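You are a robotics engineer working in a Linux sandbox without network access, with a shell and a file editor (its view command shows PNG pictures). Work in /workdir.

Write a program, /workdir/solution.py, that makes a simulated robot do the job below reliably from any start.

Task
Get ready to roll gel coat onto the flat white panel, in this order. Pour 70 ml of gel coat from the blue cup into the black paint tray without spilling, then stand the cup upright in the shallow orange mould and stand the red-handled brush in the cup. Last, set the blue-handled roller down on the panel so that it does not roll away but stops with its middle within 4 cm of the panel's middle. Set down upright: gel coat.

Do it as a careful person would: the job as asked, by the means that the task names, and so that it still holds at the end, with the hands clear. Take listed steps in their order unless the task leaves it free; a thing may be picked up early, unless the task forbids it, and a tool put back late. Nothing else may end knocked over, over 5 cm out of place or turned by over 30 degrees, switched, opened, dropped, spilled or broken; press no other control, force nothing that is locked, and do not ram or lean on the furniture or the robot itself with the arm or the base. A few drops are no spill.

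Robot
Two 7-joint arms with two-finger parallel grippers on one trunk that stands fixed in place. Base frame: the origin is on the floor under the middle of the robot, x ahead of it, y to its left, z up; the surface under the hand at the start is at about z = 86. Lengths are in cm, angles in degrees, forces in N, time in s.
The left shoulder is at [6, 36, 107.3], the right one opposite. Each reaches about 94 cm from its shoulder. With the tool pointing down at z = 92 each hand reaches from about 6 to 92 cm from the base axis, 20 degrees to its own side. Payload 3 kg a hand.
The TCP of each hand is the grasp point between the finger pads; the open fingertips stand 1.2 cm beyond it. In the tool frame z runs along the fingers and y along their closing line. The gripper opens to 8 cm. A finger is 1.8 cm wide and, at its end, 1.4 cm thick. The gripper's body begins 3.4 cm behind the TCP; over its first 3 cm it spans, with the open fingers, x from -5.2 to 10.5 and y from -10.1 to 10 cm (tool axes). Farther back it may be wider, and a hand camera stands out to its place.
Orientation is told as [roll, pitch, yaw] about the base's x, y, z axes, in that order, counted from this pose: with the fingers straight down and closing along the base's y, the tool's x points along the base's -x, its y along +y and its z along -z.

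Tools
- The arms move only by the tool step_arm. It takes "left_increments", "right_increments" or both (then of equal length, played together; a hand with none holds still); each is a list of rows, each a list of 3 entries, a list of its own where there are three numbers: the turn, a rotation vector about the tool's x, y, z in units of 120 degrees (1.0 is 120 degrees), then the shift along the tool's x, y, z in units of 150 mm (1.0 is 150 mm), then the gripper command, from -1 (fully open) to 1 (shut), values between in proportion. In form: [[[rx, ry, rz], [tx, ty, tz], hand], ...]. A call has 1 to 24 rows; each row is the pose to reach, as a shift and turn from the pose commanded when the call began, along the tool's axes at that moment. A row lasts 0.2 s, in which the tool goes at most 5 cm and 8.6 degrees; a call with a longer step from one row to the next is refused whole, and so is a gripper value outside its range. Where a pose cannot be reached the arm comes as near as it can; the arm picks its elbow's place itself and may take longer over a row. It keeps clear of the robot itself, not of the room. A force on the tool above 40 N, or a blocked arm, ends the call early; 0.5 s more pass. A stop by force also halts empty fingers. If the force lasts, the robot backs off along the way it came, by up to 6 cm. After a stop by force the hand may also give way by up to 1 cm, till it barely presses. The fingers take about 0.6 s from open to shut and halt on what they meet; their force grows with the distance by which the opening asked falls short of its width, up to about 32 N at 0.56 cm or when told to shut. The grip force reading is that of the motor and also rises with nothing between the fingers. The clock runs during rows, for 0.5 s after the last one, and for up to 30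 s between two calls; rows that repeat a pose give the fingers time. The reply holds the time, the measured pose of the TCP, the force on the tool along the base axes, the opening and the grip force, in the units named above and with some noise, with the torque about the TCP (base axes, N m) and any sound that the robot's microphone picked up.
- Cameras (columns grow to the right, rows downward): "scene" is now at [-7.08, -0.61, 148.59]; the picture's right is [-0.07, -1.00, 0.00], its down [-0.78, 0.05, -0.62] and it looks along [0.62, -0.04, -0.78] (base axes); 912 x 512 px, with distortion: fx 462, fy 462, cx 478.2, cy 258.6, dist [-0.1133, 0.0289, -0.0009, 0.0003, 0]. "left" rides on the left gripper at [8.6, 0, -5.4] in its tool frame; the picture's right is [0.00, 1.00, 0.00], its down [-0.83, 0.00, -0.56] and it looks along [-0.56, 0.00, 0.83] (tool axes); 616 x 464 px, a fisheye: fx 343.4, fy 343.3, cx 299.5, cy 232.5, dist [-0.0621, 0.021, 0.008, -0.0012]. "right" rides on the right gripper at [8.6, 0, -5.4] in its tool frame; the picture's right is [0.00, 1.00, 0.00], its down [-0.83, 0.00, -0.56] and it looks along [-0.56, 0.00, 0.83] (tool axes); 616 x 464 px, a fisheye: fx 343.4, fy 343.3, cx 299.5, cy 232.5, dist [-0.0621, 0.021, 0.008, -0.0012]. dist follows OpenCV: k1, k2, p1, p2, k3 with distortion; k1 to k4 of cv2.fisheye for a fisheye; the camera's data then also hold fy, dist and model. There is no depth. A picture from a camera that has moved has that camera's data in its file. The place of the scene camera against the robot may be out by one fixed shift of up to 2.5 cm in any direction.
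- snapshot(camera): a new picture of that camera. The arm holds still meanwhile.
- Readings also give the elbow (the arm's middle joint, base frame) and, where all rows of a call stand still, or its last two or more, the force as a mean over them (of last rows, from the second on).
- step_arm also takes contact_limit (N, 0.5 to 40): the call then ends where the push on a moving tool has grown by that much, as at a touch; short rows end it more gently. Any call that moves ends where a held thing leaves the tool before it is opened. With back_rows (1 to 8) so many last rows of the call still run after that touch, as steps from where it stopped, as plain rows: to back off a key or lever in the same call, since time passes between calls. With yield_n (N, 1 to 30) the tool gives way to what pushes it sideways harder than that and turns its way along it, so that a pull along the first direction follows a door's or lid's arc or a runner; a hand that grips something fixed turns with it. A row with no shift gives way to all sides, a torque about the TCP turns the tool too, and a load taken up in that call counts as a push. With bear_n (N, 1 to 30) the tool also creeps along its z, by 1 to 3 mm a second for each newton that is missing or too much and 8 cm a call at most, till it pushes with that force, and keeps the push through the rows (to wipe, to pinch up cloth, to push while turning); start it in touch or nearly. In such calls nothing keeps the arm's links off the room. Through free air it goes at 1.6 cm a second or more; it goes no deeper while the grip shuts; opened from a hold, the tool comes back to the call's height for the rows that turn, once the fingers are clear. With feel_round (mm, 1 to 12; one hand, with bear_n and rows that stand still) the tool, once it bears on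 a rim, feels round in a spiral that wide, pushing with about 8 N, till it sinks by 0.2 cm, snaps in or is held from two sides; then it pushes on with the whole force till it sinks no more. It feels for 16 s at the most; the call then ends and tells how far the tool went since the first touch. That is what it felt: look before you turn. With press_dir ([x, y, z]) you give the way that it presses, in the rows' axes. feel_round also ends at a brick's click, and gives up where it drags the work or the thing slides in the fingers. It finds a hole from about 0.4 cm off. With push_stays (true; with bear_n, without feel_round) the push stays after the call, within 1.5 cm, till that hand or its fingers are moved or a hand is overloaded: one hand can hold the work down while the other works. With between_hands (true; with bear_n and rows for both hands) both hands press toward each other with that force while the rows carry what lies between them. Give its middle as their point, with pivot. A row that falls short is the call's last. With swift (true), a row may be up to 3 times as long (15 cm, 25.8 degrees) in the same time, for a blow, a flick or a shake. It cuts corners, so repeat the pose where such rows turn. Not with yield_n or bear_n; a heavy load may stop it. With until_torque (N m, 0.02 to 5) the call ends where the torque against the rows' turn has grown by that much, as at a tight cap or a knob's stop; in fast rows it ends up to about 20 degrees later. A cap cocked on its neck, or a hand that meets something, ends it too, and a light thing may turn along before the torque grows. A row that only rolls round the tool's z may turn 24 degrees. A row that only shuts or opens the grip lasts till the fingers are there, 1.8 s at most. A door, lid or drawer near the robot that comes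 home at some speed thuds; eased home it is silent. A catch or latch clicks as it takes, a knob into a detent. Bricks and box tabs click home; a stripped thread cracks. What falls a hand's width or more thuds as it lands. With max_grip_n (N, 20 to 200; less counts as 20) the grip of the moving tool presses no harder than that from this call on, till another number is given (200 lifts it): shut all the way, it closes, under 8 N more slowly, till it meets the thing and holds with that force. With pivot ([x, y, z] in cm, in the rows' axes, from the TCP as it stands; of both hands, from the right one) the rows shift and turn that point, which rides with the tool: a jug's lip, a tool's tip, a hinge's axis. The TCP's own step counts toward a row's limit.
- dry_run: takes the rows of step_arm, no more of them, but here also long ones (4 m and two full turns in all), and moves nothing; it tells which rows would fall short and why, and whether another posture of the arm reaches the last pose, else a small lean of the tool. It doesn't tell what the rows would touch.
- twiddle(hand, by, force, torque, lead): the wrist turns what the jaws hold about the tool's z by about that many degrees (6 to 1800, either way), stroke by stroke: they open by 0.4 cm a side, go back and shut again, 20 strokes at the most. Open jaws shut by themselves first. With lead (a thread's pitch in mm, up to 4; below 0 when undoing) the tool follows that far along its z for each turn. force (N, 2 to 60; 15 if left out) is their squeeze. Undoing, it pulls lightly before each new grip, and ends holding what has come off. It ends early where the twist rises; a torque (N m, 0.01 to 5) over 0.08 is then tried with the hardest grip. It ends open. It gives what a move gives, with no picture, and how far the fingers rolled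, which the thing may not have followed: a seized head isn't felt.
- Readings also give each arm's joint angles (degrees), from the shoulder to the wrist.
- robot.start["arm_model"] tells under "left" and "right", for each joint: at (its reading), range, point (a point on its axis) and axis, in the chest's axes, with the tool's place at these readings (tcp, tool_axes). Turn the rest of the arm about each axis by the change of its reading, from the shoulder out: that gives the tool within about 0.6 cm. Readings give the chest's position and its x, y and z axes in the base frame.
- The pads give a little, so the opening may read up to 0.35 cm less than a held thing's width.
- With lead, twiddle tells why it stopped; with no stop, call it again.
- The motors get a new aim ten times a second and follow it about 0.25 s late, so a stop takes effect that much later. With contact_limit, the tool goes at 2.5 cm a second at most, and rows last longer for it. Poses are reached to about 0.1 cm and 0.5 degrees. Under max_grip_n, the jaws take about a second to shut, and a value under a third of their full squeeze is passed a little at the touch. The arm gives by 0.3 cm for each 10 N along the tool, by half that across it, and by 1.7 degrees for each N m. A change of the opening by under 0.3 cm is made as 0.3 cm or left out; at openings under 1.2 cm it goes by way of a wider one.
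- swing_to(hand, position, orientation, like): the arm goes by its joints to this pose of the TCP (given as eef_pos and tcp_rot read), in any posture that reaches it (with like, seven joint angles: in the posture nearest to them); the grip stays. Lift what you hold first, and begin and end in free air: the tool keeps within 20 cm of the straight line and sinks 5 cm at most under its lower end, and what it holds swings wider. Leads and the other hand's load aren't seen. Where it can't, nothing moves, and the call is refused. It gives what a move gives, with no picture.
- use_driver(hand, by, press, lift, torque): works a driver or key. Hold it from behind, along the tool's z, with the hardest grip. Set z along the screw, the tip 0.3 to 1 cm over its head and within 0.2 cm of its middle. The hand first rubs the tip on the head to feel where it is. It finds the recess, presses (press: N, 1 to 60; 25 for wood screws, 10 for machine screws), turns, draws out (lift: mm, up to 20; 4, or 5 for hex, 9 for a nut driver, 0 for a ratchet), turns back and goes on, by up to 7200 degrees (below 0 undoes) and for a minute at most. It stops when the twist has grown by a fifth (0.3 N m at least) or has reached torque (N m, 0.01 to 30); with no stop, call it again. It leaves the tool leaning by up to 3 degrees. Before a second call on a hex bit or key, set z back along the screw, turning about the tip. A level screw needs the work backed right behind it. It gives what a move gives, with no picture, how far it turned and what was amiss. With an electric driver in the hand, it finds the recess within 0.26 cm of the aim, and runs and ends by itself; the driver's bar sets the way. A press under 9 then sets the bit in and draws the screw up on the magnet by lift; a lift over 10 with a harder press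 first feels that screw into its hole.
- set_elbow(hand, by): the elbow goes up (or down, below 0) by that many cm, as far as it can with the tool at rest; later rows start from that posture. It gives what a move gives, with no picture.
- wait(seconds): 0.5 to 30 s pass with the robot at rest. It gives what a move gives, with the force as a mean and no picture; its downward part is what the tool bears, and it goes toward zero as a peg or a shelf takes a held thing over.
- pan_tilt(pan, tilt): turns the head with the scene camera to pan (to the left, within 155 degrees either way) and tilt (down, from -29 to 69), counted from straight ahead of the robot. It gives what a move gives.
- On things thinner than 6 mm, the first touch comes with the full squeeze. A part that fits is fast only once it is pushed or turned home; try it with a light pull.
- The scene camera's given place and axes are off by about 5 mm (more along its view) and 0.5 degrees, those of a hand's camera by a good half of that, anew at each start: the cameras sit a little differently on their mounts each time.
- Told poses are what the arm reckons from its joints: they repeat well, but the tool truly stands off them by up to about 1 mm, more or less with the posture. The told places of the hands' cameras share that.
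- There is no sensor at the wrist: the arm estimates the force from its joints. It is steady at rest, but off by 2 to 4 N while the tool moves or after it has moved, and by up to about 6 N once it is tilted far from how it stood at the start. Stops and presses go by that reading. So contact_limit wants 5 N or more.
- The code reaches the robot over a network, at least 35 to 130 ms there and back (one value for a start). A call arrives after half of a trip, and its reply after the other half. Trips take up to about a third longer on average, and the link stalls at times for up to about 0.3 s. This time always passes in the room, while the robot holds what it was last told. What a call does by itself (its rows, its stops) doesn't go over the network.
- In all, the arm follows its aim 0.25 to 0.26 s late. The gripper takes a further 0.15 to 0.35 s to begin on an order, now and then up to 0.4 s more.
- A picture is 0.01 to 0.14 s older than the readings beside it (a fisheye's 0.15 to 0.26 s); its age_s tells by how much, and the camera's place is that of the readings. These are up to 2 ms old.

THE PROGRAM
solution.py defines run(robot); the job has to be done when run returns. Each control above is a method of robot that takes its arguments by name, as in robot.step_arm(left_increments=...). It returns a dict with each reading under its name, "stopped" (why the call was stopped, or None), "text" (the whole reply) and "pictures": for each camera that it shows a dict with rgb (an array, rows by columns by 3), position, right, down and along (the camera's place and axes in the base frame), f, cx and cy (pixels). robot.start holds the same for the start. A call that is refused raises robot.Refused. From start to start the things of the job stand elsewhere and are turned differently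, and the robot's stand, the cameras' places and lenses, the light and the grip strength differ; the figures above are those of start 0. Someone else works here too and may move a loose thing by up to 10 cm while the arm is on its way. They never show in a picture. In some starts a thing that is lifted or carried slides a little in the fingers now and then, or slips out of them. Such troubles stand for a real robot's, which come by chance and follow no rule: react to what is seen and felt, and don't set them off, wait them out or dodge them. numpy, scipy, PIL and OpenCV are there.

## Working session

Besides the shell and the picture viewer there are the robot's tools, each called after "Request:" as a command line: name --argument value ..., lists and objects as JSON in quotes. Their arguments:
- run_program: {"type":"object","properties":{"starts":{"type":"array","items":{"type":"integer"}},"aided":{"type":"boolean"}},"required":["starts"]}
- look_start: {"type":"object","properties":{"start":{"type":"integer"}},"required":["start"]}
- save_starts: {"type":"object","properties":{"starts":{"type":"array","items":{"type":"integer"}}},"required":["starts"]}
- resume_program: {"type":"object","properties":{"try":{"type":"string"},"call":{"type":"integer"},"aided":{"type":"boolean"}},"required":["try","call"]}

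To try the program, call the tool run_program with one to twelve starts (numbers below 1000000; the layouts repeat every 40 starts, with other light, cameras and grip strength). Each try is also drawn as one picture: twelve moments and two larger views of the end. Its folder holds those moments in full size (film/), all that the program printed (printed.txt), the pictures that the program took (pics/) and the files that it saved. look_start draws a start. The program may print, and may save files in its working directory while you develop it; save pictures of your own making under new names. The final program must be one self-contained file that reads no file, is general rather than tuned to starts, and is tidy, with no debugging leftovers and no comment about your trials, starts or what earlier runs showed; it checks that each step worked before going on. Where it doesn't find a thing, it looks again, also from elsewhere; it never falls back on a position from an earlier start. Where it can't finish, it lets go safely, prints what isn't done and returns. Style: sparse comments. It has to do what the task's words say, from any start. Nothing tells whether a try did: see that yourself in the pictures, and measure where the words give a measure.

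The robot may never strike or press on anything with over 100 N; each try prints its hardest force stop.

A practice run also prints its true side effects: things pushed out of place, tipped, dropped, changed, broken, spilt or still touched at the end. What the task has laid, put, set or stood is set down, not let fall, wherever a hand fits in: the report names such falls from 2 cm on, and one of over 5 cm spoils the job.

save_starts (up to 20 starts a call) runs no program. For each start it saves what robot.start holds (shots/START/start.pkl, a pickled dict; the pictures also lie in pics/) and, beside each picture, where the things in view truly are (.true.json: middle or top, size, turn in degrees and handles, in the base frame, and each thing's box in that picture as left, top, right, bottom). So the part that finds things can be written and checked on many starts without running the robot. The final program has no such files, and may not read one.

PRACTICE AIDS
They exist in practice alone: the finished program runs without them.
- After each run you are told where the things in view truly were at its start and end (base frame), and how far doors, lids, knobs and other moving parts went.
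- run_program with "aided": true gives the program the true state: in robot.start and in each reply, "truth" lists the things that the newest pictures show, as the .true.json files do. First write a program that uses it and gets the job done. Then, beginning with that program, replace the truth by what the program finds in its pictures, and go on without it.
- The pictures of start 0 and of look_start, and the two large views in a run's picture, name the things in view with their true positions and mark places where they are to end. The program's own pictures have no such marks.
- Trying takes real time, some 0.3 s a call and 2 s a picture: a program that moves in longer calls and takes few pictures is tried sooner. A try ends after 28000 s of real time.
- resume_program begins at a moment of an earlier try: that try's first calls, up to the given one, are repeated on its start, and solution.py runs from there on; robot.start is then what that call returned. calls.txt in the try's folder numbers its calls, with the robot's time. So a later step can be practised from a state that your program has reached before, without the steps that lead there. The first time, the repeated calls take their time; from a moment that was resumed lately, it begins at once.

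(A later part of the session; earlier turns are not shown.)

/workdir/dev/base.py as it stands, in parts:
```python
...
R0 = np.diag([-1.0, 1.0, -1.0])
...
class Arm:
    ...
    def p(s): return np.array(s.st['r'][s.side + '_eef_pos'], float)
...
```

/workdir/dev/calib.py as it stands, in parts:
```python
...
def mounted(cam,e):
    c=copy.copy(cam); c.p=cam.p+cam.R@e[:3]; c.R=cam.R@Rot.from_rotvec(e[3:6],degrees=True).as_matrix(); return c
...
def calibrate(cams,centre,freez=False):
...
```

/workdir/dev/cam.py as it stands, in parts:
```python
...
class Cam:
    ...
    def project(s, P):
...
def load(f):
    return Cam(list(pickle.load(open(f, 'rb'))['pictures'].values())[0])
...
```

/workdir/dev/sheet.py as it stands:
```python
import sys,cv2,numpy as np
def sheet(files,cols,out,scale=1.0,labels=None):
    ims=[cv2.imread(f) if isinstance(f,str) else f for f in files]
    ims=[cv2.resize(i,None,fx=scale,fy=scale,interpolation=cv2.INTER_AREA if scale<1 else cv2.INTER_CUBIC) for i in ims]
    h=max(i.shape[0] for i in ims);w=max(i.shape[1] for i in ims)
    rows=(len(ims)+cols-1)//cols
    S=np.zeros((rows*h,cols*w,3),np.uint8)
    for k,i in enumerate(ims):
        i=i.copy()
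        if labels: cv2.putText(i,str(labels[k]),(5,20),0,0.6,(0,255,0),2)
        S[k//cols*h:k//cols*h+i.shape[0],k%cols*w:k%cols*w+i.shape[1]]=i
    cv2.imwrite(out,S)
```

```bash
cd /workdir; cat > dev/level2.py <<'E'
import sys; sys.path.insert(0,'dev')
from calib import *
from sheet import *
from base import R0
from scipy.ndimage import gaussian_filter1d
UP=np.array([0,0,1.])
G=dict(RIM=3.52,LIP=0.1,BORE=3.4,TAPER=0.08,DEEP=9.75)
A=np.radians(np.arange(0,360,2.))
def unit(v): return v/np.linalg.norm(v,axis=-1,keepdims=True)
def spokes(axis):
    e=unit(np.cross([0.3,0.9,0.1],axis)); return np.cos(A)[:,None]*e+np.sin(A)[:,None]*np.cross(axis,e)
def rim_pts(cam,c,axis):
    u=spokes(axis); P=c-G['LIP']*axis+G['RIM']*u
    return P+G['LIP']*unit(np.cross(np.cross(axis,u),cam.p-P))
def pool_pts(c,axis,z):
    u=spokes(axis); top=c+G['BORE']*u; dn=-axis-G['TAPER']*u
    d=(z-top[:,2])/dn[:,2]
    return top+d[:,None]*dn,d
def volume(axis,drop):
    d=(np.arange(200)+.5)*G['DEEP']/200; r=G['BORE']-G['TAPER']*d; s=max(np.hypot(axis[0],axis[1]),1e-4)
    t=np.clip((drop-d*axis[2])/s/r,-1,1)
    if s<0.05: 
        h=drop/axis[2]; r0=G['BORE']-G['TAPER']*h; r1=G['BORE']-G['TAPER']*G['DEEP']; return np.pi*(G['DEEP']-h)*(r0*r0+r0*r1+r1*r1)/3
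    return (r*r*(np.arccos(t)-t*np.sqrt(1-t*t))).sum()*G['DEEP']/200
def kept(deg):
    a=np.radians(deg); return volume(np.array([np.sin(a),0,np.cos(a)]),G['BORE']*np.sin(a))
def profiles(cam,P,w,step=.25):
    uv=cam.project(P); t=np.roll(uv,-1,0)-np.roll(uv,1,0); n=unit(np.stack([t[:,1],-t[:,0]],1))
    n*=np.sign(((uv-uv.mean(0))*n).sum(1))[:,None]
    s=np.arange(-w,w+.01,step); q=(uv[:,None]+n[:,None]*s[None,:,None]).astype(np.float32)
    pr=cv2.remap(cam.rgb.astype(np.float32),q[...,0],q[...,1],cv2.INTER_LINEAR)
    ok=(uv[:,1]<452-0.00062*(uv[:,0]-300)**2-w)&(uv[:,1]>w)
    return pr,q,n,ok
def peak(g,q):
    w=np.clip(g-0.7*g.max(1,keepdims=True),0,None)*(abs(np.arange(g.shape[1])-g.argmax(1)[:,None])<=5)+1e-12
    return (q*w[...,None]).sum(1)/w.sum(1)[:,None]
def solve(f,x,sc):
    for it in range(8):
        r=f(x); J=np.stack([(f(x+1e-4*d)-r)/1e-4 for d in np.eye(len(x))],1); w=1/(1+(r/sc)**2)
        x=x-np.linalg.solve(J.T@(J*w[:,None])+1e-9*np.eye(len(x)),J.T@(w*r))
    return x
def fit(cam,c,axis):
    ex=unit(np.cross([0.3,0.9,0.1],axis)); ey=np.cross(axis,ex)
    ax=lambda x: unit(axis+np.radians(x[3])*ex+np.radians(x[4])*ey)
    x=np.r_[c,0,0,0]
    def rim_edges(w):
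        pr,q,n,ok=profiles(cam,rim_pts(cam,x[:3],ax(x)),w+3)
        b=pr[...,2]-pr[...,0]
        g=-gaussian_filter1d(gaussian_filter1d(b,1,axis=0,mode='wrap'),3,axis=1,order=1)
        return peak(g[:,12:-12],q[:,12:-12]),n,ok
    def rr(x,E): return ((cam.project(rim_pts(cam,x[:3],ax(x)))-E[0])*E[1]).sum(1)[E[2]]
    for w in (20,8,3):
        E=rim_edges(w); x=solve(lambda x:np.r_[rr(x,E),x[3:]*.5],x,w/4)
    def seen(P,d):
        a=ax(x); t=((x[:3]-cam.p)@a)/((P-cam.p)@a); m=cam.p+(P-cam.p)*t[:,None]
        return (np.linalg.norm(m-x[:3],axis=1)<G['BORE']-.1)&(d>.3)&(d<G['DEEP']-.2)
    def pool_g(x,w):
        P,d=pool_pts(x[:3],ax(x),x[5]); pr,q,n,ok=profiles(cam,P,w+3)
        L=np.log(gaussian_filter1d(pr,1.5,axis=0,mode='wrap')+10)
        return np.linalg.norm(gaussian_filter1d(L,4,axis=1,order=1),axis=-1)[:,12:-12],q[:,12:-12],n,ok&seen(P,d)
    Z=np.arange(-8.5,-1,.05)+x[2]; S=[]
    for z in Z:
        x[5]=z; g,q,n,ok=pool_g(x,3); S.append(np.sqrt(g.max(1))[ok].mean() if ok.sum()>40 else 0)
    x[5]=Z[np.argmax(S)]
    for w in (6,4,3,3):
        g,q,n,ok=pool_g(x,w); F=(peak(g,q),n,ok); E=rim_edges(3)
        pf=lambda x:((cam.project(pool_pts(x[:3],ax(x),x[5])[0])-F[0])*F[1]).sum(1)[F[2]]
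        f=lambda x:np.r_[rr(x,E),pf(x),x[3:5]*.1]
        x=solve(f,x,w/5)
    return x,ax,f,(np.median(abs(rr(x,E))),np.median(abs(pf(x))))
if __name__=='__main__':
    R_={}
    for D in ('runs/009_start0/','runs/009_start3/','runs/009_start9/'):
      cams=[load(D+n+'.pkl') for n in ('c0','c1','c2','pre0')]
      e=calibrate(cams,cams[2].p[:2])
      for n in ['grip','lift','u0','u15','u30','u40','u48','p0','p1','p2','p4','p7','d48','d40','d30','d15','d0']:
        r=pickle.load(open(D+n+'.pkl','rb')); s=r['state']; cam=mounted(load(D+n+'.pkl'),e)
        R=Rot.from_euler('xyz',s['left_tcp_rot'],degrees=True).as_matrix()@R0; p=np.array(s['left_eef_pos'])
        a=np.array([np.sin(np.radians(35)),0,-np.cos(np.radians(35))])
        x,ax,f,m=fit(cam,p+R@(1.4*a+.17*np.array([-a[2],0,a[0]])),R@a); R_[D,n]=(x,ax,f)
        t=[t for t in r['truth'] if t['name']=='gel coat cup'][0]; tl=np.degrees(np.arccos(ax(x)[2]))
        print(n,np.round(R.T@(x[:3]-p),2),'tilt %.1f'%tl,t['tilt'],'rel %.1f'%np.degrees(np.arcsin(np.cross(R.T@ax(x),a)[1])),'mid err',np.round(x[:3]-5*ax(x)-t['centre'],2),'V %.1f'%volume(ax(x),x[2]-x[5]),'kept %.1f'%kept(tl),np.round(m,2))
    for bore in (3.2,3.25,3.3,3.35,3.4,3.45):
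      for taper in (0.07,0.08,0.09):
        G['BORE']=bore;G['TAPER']=taper; cost=0; out=[]
        for D in ('runs/009_start0/','runs/009_start3/','runs/009_start9/'):
            V={}
            for n in ('u0','u15','u30','u40','u48','d48','d40','d30','d15','d0'):
                x,ax,f=R_[D,n]; x=solve(f,x,.6); V[n]=volume(ax(x),x[2]-x[5]); cost+=np.log1p((f(x)/.6)**2).mean()
            out.append('%.1f/%.1f %.1f/%.1f'%(V['u0'],V['u48'],V['u0']-V['d0'],V['u40']-V['d40']))
        print(bore,taper,'%.3f'%cost,out)
E
python3 dev/level2.py
```

```text
[224, 222, 131, 150, 94, 190]
[ 0.28   0.315  0.184 -0.18   0.374 -0.785  0.   ] med 0.0352775603942419 [0.01  0.01  0.011 0.016 0.015 0.05  1.   ]
grip [ 1.17 -0.06 -1.19] tilt 0.1 0 rel 0.1 mid err [-0.03  0.08  0.22] V 130.7 kept 278.8 [0.12 0.31]
lift [ 1.19 -0.07 -1.18] tilt 0.0 0 rel 0.1 mid err [-0.01  0.06  0.21] V 130.9 kept 279.0 [0.11 0.39]
u0 [ 1.13 -0.04 -1.21] tilt 0.3 0 rel 0.3 mid err [-0.09  0.04  0.19] V 130.5 kept 278.4 [0.11 0.35]
u15 [ 1.17 -0.04 -1.16] tilt 15.9 15 rel 0.7 mid err [-0.08  0.06  0.14] V 127.4 kept 245.0 [0.25 0.46]
u30 [ 1.19 -0.04 -1.15] tilt 31.2 30 rel 1.3 mid err [0.02 0.04 0.17] V 113.4 kept 209.5 [0.28 0.74]
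u40 [ 1.2  -0.04 -1.16] tilt 42.0 40 rel 1.7 mid err [-0.07  0.1   0.18] V 116.6 kept 178.8 [0.18 0.54]
u48 [ 1.18 -0.04 -1.17] tilt 49.4 48 rel 1.3 mid err [-0.08  0.15  0.14] V 124.7 kept 153.0 [0.17 1.17]
p0 [ 1.54  0.   -1.23] tilt 80.7 74 rel 6.9 mid err [-0.24  0.43  0.45] V 4.3 kept 8.8 [0.54 0.43]
p1 [ 1.22 -0.03 -1.17] tilt 73.5 74 rel -0.3 mid err [ 0.02  0.22 -0.01] V 51.4 kept 34.9 [0.24 1.01]
p2 [ 1.23 -0.01 -1.14] tilt 74.6 74 rel 0.8 mid err [-0.03  0.19  0.05] V 49.3 kept 30.2 [0.29 0.67]
p4 [ 1.23 -0.01 -1.15] tilt 74.4 74 rel 0.6 mid err [-0.03  0.21  0.04] V 50.0 kept 30.9 [0.32 0.65]
p7 [ 1.22 -0.01 -1.16] tilt 73.8 74 rel -0.0 mid err [-0.01  0.22  0.  ] V 51.1 kept 33.5 [0.22 0.79]
d48 [ 1.21 -0.06 -1.15] tilt 49.3 48 rel 1.4 mid err [-0.04  0.17  0.18] V 44.4 kept 153.6 [0.32 0.19]
d40 [ 1.21 -0.03 -1.13] tilt 41.1 40 rel 0.8 mid err [0.01 0.12 0.08] V 39.8 kept 181.7 [0.18 0.24]
d30 [ 1.2  -0.07 -1.17] tilt 30.7 30 rel 0.6 mid err [-0.04  0.13  0.13] V 33.0 kept 210.7 [0.28 0.56]
d15 [ 1.04 -0.01 -1.22] tilt 13.7 15 rel -1.2 mid err [-0.08  0.06  0.16] V 50.7 kept 249.8 [1.01 0.37]
d0 [ 1.04 -0.09 -1.29] tilt 1.3 0 rel -1.4 mid err [-0.06 -0.01  0.2 ] V 55.6 kept 276.3 [1.47 0.35]
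[212, 228, 128, 202, 102, 169]
[ 0.65  -0.357 -0.354 -1.011 -0.653 -6.41   0.   ] med 0.12542788641479063 [0.015 0.016 0.017 0.024 0.022 0.099 1.   ]
grip [ 0.9  -0.45 -0.32] tilt 29.8 0 rel 24.6 mid err [ 0.57 -1.84  0.01] V 209.6 kept 213.0 [0.71 1.93]
lift [ 2.42 -0.82 -1.98] tilt 46.6 0 rel 27.4 mid err [ 1.68 -1.92  3.11] V 173.6 kept 163.7 [0.71 0.89]
u0 [ 2.37 -0.8  -1.99] tilt 46.2 0 rel 26.6 mid err [ 1.63 -1.92  3.1 ] V 176.3 kept 165.0 [0.96 1.31]
u15 [ 2.52 -0.47 -2.  ] tilt 54.0 15 rel 28.1 mid err [ 1.81 -1.1   3.28] V 105.2 kept 133.8 [1.08 1.78]
u30 [-3.89 -1.37  2.1 ] tilt 41.2 30 rel 10.6 mid err [-2.97 -4.85 -3.05] V 16.3 kept 181.3 [0.85 1.19]
u40 [ 1.63  0.63 -1.27] tilt 55.3 40 rel 15.0 mid err [ 0.38 -0.27  1.14] V 112.7 kept 128.0 [0.67 1.25]
u48 [ 1.25  0.44 -0.96] tilt 60.1 48 rel 12.3 mid err [ 0.02 -0.41  0.71] V 90.0 kept 102.6 [0.86 1.55]
p0 [ 124.33   12.24 -134.11] tilt 18.9 65 rel -58.9 mid err [ 44.89 173.34  48.43] V 279.1 kept 238.6 [1.04  nan]
p1 [ 255.11   -7.57 -281.83] tilt 49.9 66 rel -22.8 mid err [ 59.26 359.86 108.  ] V 158.3 kept 151.0 [1.17 1.62]
p2 [ 4.55  1.   -3.04] tilt 70.8 66 rel 4.7 mid err [1.66 3.64 0.27] V 3.1 kept 46.6 [1.46 0.73]
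p4 [ 46.76   5.42 -45.32] tilt 14.4 66 rel -58.7 mid err [18.09 64.02 11.46] V 241.7 kept 248.3 [1.36 1.07]
p7 [-297.09  -35.11  488.82] tilt 69.4 66 rel 3.2 mid err [-123.19 -494.49 -265.16] V 279.1 kept 53.5 [0.7 nan]
d48 [ 1.19  0.61 -0.85] tilt 47.9 47 rel -2.0 mid err [-0.68  0.52 -0.24] V 156.4 kept 158.9 [0.84 1.5 ]
d40 [ 1.24  0.63 -0.88] tilt 47.3 40 rel 4.5 mid err [-0.78  0.21  0.24] V 147.7 kept 161.0 [0.87 1.34]
d30 [ 0.89  0.2  -1.  ] tilt 36.3 29 rel 6.5 mid err [ 0.27 -0.67  0.28] V 52.9 kept 195.9 [0.44 1.22]
d15 [ 1.06  0.34 -1.3 ] tilt 14.0 14 rel -1.4 mid err [ 0.55 -0.01  0.24] V 97.3 kept 249.1 [1.23 0.51]
d0 [ 1.08  0.08 -1.25] tilt 11.0 1 rel 6.5 mid err [ 0.71 -0.82  0.26] V 246.1 kept 255.7 [0.35 1.39]
[291, 374, 227, 225, 152, 271]
[-0.158 -0.072  0.036 -0.012 -0.352  1.141  0.   ] med 0.05377091086189978 [0.006 0.007 0.01  0.012 0.008 0.074 1.   ]
grip [ 1.03  0.18 -1.06] tilt 1.8 0 rel 0.6 mid err [0.04 0.02 0.04] V 125.1 kept 275.3 [0.31 0.42]
lift [ 1.08  0.15 -1.08] tilt 1.5 0 rel 0.6 mid err [0.04 0.05 0.  ] V 125.4 kept 275.9 [0.32 0.31]
u0 [ 1.04  0.18 -1.08] tilt 1.3 0 rel 0.4 mid err [0.02 0.07 0.01] V 124.5 kept 276.2 [0.34 0.37]
u15 [ 1.09  0.17 -1.09] tilt 15.5 15 rel 0.5 mid err [0.02 0.1  0.06] V 125.0 kept 246.0 [0.24 0.52]
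u30 [ 1.32  0.18 -0.97] tilt 30.4 30 rel 0.5 mid err [0.04 0.03 0.  ] V 126.0 kept 211.4 [0.24 0.43]
u40 [ 1.3   0.16 -0.96] tilt 40.2 40 rel 0.2 mid err [ 0.11  0.02 -0.08] V 127.0 kept 184.4 [0.18 0.44]
u48 [ 1.25  0.14 -0.98] tilt 47.9 48 rel -0.1 mid err [ 0.18  0.08 -0.08] V 124.3 kept 158.7 [0.19 0.63]
p0 [ 1.62  0.15 -1.14] tilt 81.7 80 rel 1.5 mid err [ 0.09  0.37 -0.09] V 0.0 kept 6.2 [0.34  nan]
p1 [ 1.3   0.15 -0.95] tilt 81.5 80 rel 1.3 mid err [ 0.09  0.02 -0.01] V 8.0 kept 6.8 [0.34 0.29]
p2 [ 1.3   0.16 -0.97] tilt 80.6 80 rel 0.4 mid err [ 0.08  0.04 -0.07] V 0.0 kept 9.0 [0.22  nan]
p4 [ 1.3   0.17 -0.97] tilt 80.5 80 rel 0.3 mid err [ 0.06  0.06 -0.08] V 9.1 kept 9.5 [0.22 2.3 ]
p7 [ 1.29  0.16 -0.98] tilt 80.0 80 rel -0.2 mid err [ 0.08  0.06 -0.11] V 13.4 kept 10.9 [0.16 0.81]
d48 [ 1.26  0.17 -0.99] tilt 48.6 48 rel 0.4 mid err [ 0.08 -0.01  0.04] V 25.0 kept 156.2 [0.2  0.24]
d40 [ 1.27  0.17 -0.96] tilt 39.9 39 rel 0.2 mid err [0.11 0.04 0.04] V 23.2 kept 185.3 [0.22 0.37]
d30 [ 1.26  0.15 -0.98] tilt 30.0 30 rel -0.0 mid err [ 0.01  0.06 -0.03] V 23.1 kept 212.5 [0.31 0.13]
d15 [ 1.11  0.22 -1.  ] tilt 14.2 15 rel -1.0 mid err [ 0.03 -0.01 -0.04] V 24.7 kept 248.8 [1.38 0.33]
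d0 [ 1.14  0.19 -1.02] tilt 1.0 1 rel -0.8 mid err [ 0.05 -0.   -0.06] V 24.7 kept 276.8 [0.57 0.43]
3.2 0.07 33.518 ['129.2/131.4 71.7/72.3', '169.7/98.8 -59.9/-30.0', '127.5/127.2 94.6/101.0']
3.2 0.08 33.917 ['125.8/127.8 65.9/64.2', '163.5/97.8 -58.1/-24.5', '124.7/123.6 87.2/93.0']
3.2 0.09 34.470 ['122.3/124.2 57.8/58.6', '157.0/93.5 -56.9/-20.0', '121.5/119.8 80.5/85.6']
3.25 0.07 31.462 ['130.2/131.9 74.9/79.5', '173.8/92.4 -62.6/-28.4', '127.1/127.9 97.6/104.0']
3.25 0.08 32.106 ['126.8/128.6 69.0/69.8', '167.2/96.9 -61.6/-26.2', '125.0/124.6 90.4/96.3']
3.25 0.09 32.716 ['123.4/125.2 63.4/62.9', '160.6/94.6 -60.6/-23.1', '122.3/121.3 83.7/88.9']
3.3 0.07 29.937 ['132.2/132.3 74.8/82.0', '177.1/92.3 -66.0/-28.7', '127.0/127.4 101.1/105.6']
3.3 0.08 30.513 ['127.8/128.5 72.1/75.7', '170.6/89.2 -64.5/-27.9', '124.7/124.7 93.2/98.6']
3.3 0.09 31.193 ['124.4/125.3 66.5/67.1', '164.1/91.8 -63.2/-26.2', '122.7/121.7 86.6/91.6']
3.35 0.07 29.466 ['132.8/130.1 78.0/82.2', '180.0/93.5 -68.8/-31.5', '126.7/126.3 104.7/107.8']
3.35 0.08 29.695 ['129.9/126.7 72.0/76.6', '173.4/90.0 -67.0/-30.7', '124.7/123.8 96.4/100.6']
3.35 0.09 30.233 ['125.5/123.7 69.5/70.9', '167.1/90.8 -65.3/-29.9', '122.4/121.0 89.2/93.4']
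3.4 0.07 29.675 ['133.1/127.4 81.3/81.4', '184.9/92.3 -70.9/-35.9', '132.1/127.3 108.9/110.9']
3.4 0.08 29.557 ['130.5/124.5 74.9/76.6', '178.6/92.1 -68.6/-34.7', '124.5/124.3 99.8/103.9']
3.4 0.09 29.927 ['127.6/121.7 73.5/71.1', '171.0/90.4 -67.6/-33.5', '122.5/121.5 92.2/96.6']
3.45 0.07 30.557 ['133.0/125.3 84.4/85.9', '187.2/90.6 -75.3/-39.3', '131.9/131.4 112.7/113.8']
3.45 0.08 30.076 ['130.8/123.2 77.9/80.1', '180.8/90.4 -73.3/-38.5', '129.9/128.9 108.8/106.8']
3.45 0.09 29.841 ['128.2/119.9 72.1/72.1', '174.6/91.5 -71.4/-37.1', '122.4/123.7 95.3/100.0']
numpy/_core/fromnumeric.py:3860: RuntimeWarning: Mean of empty slice.
  return _methods._mean(a, axis=axis, dtype=dtype,
numpy/_core/_methods.py:144: RuntimeWarning: invalid value encountered in scalar divide
  ret = ret.dtype.type(ret / rcount)
```

```bash
cd /workdir; ls; ls dev runs shots; wc -l dev/*.py; cat dev/base.py dev/cam.py dev/kin.py dev/sheet.py
```

```text
dev
pics
runs
shots
solution.py
start0
dev:
a.png
base.py
calib.py
cam.py
cupgeo.py
cupgeo2.py
cups.png
e0.pkl
e1.py
e2.py
e3.py
e4.py
e5.py
kin.py
level.py
level2.py
s0.png
s1.png
s2.png
s3.png
sheet.py

runs:
002_start0
003_start0
004_start0
005_start0
006_start0
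007_start0
008_start0
009_start0
009_start3
009_start9

shots:
0
1
10
11
12
13
14
15
16
17
18
19
2
3
4
5
6
7
8
9
   52 dev/base.py
   48 dev/calib.py
   46 dev/cam.py
    9 dev/cupgeo.py
   45 dev/cupgeo2.py
   26 dev/e1.py
   42 dev/e2.py
   42 dev/e3.py
   24 dev/e4.py
   43 dev/e5.py
   17 dev/kin.py
   77 dev/level.py
   91 dev/level2.py
   12 dev/sheet.py
  574 total
import pickle
import cv2
import numpy as np
from scipy.spatial.transform import Rotation as Rot

R0 = np.diag([-1.0, 1.0, -1.0])
VERBOSE = True
UP = np.array([0, 0, 1.0])

def heading(a):
    a = np.radians(a)
    return np.array([np.cos(a), np.sin(a), 0.0])

def turn(axis, deg):
    return Rot.from_rotvec(np.radians(deg) * np.asarray(axis, float) / np.linalg.norm(axis)).as_matrix()

def tool(az, lean):
    """camera side toward az; fingers lean toward az by lean degrees"""
    return turn(UP, az) @ turn([0, 1, 0], -lean) @ np.diag([1.0, -1.0, -1.0])

class Arm:
    def __init__(s, robot, side, st):
        s.robot, s.side, s.st = robot, side, st
        s.grip = -1.0
    @property
    def p(s): return np.array(s.st['r'][s.side + '_eef_pos'], float)
    @property
    def R(s): return Rot.from_euler('xyz', s.st['r'][s.side + '_tcp_rot'], degrees=True).as_matrix() @ R0
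    def row(s, p, R, g=None):
        return [list(Rot.from_matrix(s.R.T @ R).as_rotvec(degrees=True) / 120), list(s.R.T @ (p - s.p) / 15), s.grip if g is None else g]
    def play(s, poses, **kw):
        for i in range(0, len(poses), 24):
            rows = [s.row(p, R) for p, R in poses[i:i + 24]]
            r = s.robot.step_arm(**{s.side + '_increments': rows}, **kw)
            s.st['r'] = r
            if VERBOSE: print(r['clock'], len(rows), np.round(poses[min(i + 23, len(poses) - 1)][0], 1), r[s.side + '_eef_pos'], r[s.side + '_tcp_rot'], r[s.side + '_joint angles'], r[s.side + '_elbow'], r[s.side + '_contact_force'], r['stopped'])
            if r['stopped']:
                break
        return r
    def move(s, p, R=None, v=4.0, w=7.5, **kw):
        p = np.array(p, float); R = s.R if R is None else R
        rv = Rot.from_matrix(s.R.T @ R).as_rotvec()
        n = int(max(1, np.ceil(np.linalg.norm(p - s.p) / v), np.ceil(np.degrees(np.linalg.norm(rv)) / w)))
        return s.play([(s.p + (p - s.p) * k / n, s.R @ Rot.from_rotvec(rv * k / n).as_matrix()) for k in range(1, n + 1)], **kw)
    def fingers(s, g, n=5, **kw):
        s.grip = g
        return s.play([(s.p, s.R)] * n, **kw)
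    def snap(s, name, cam=None):
        r = s.robot.snapshot(camera=cam or s.side)
        r['state'] = {k: v for k, v in s.st['r'].items() if k != 'pictures'}
        pickle.dump(r, open(name + '.pkl', 'wb'))
        return r
import cv2, numpy as np, pickle, json
class Cam:
    def __init__(s, pic):
        s.rgb = np.ascontiguousarray(pic['rgb'])
        s.p = np.array(pic['position'], float)
        u, _, vt = np.linalg.svd(np.array([pic['right'], pic['down'], pic['along']], float).T)
        s.R = u @ vt
        s.f = np.array([pic['f'], pic.get('fy', pic['f'])]); s.c = np.array([pic['cx'], pic['cy']])
        s.k = np.array(pic['dist'], float); s.fish = pic['model'] == 'fisheye'
    def project(s, P):
        q = (np.asarray(P, float) - s.p) @ s.R
        k = s.k
        if s.fish:
            r = np.hypot(q[..., 0], q[..., 1]) + 1e-9
            t = np.arctan2(r, q[..., 2]); t2 = t * t
            uv = q[..., :2] * (t * (1 + t2 * (k[0] + t2 * (k[1] + t2 * (k[2] + t2 * k[3])))) / r)[..., None]
        else:
            x, y = q[..., 0] / q[..., 2], q[..., 1] / q[..., 2]; r2 = x * x + y * y
            g = 1 + r2 * (k[0] + r2 * (k[1] + r2 * k[4]))
            uv = np.stack([x * g + 2 * k[2] * x * y + k[3] * (r2 + 2 * x * x), y * g + k[2] * (r2 + 2 * y * y) + 2 * k[3] * x * y], -1)
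        return uv * s.f + s.c
    def rays(s, uv):
        uv = np.asarray(uv, float); K = np.array([[s.f[0], 0, s.c[0]], [0, s.f[1], s.c[1]], [0, 0, 1]])
        n = (cv2.fisheye.undistortPoints if s.fish else cv2.undistortPoints)(uv.reshape(-1, 1, 2), K, s.k).reshape(uv.shape)
        d = np.concatenate([n, np.ones(n.shape[:-1] + (1,))], -1) @ s.R.T
        return d / np.linalg.norm(d, axis=-1, keepdims=True)
    def on_plane(s, uv, z):
        d = s.rays(uv)
        return s.p + d * ((z - s.p[2]) / d[..., 2])[..., None]
    def sample(s, P, img=None):
        uv = s.project(P).astype(np.float32)
        return cv2.remap(s.rgb if img is None else img, uv[..., 0], uv[..., 1], cv2.INTER_CUBIC)
def load(f):
    return Cam(list(pickle.load(open(f, 'rb'))['pictures'].values())[0])
def loadpng(f):
    d = json.load(open(f[:-4] + '.json')); d['rgb'] = cv2.imread(f)[:, :, ::-1]
    return Cam(d)
def ortho(cam, c, yaw, z, hx, hy, res, grid=True):
    a = np.radians(yaw); ex = np.array([np.cos(a), np.sin(a), 0]); ey = np.array([-np.sin(a), np.cos(a), 0])
    u, v = np.meshgrid(np.arange(-hx, hx, res), np.arange(hy, -hy, -res))
    im = cam.sample(np.array([c[0], c[1], z]) + u[..., None] * ex + v[..., None] * ey)[:, :, ::-1].copy()
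    if grid:
        for x in range(-int(hx), int(hx) + 1):
            for y in range(-int(hy), int(hy) + 1):
                cv2.circle(im, (int(round((x + hx) / res)), int(round((hy - y) / res))), 2 if x % 5 == 0 and y % 5 == 0 else 1, (0, 255, 0) if x % 5 == 0 and y % 5 == 0 else (0, 255, 255), -1)
    return im
import numpy as np
from scipy.spatial.transform import Rotation as Rot
class Chain:
    def __init__(s, start, side):
        m = start['arm_model'][side]
        C = np.array(start['chest axes'], float).T; o = np.array(start['chest position'], float)
        s.q0 = np.array(m['at'], float); s.lo, s.hi = np.array(m['range'], float).T
        s.pts = np.array(m['point']) @ C.T + o; s.axes = np.array(m['axis']) @ C.T
        s.axes /= np.linalg.norm(s.axes, axis=1)[:, None]
        s.tcp = C @ m['tcp'] + o; s.tool = C @ np.array(m['tool_axes']).T
    def fk(s, q):
        turns = Rot.from_rotvec(s.axes * np.radians(q - s.q0)[:, None]).as_matrix()
        R, t = np.eye(3), np.zeros(3); pts = np.zeros((7, 3)); axes = np.zeros((7, 3))
        for i in range(7):
            pts[i] = R @ s.pts[i] + t; axes[i] = R @ s.axes[i]
            R = R @ turns[i]; t = pts[i] - R @ s.pts[i]
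        return R @ s.tcp + t, R @ s.tool, pts, axes
import sys,cv2,numpy as np
def sheet(files,cols,out,scale=1.0,labels=None):
    ims=[cv2.imread(f) if isinstance(f,str) else f for f in files]
    ims=[cv2.resize(i,None,fx=scale,fy=scale,interpolation=cv2.INTER_AREA if scale<1 else cv2.INTER_CUBIC) for i in ims]
    h=max(i.shape[0] for i in ims);w=max(i.shape[1] for i in ims)
    rows=(len(ims)+cols-1)//cols
    S=np.zeros((rows*h,cols*w,3),np.uint8)
    for k,i in enumerate(ims):
        i=i.copy()
        if labels: cv2.putText(i,str(labels[k]),(5,20),0,0.6,(0,255,0),2)
        S[k//cols*h:k//cols*h+i.shape[0],k%cols*w:k%cols*w+i.shape[1]]=i
    cv2.imwrite(out,S)
```

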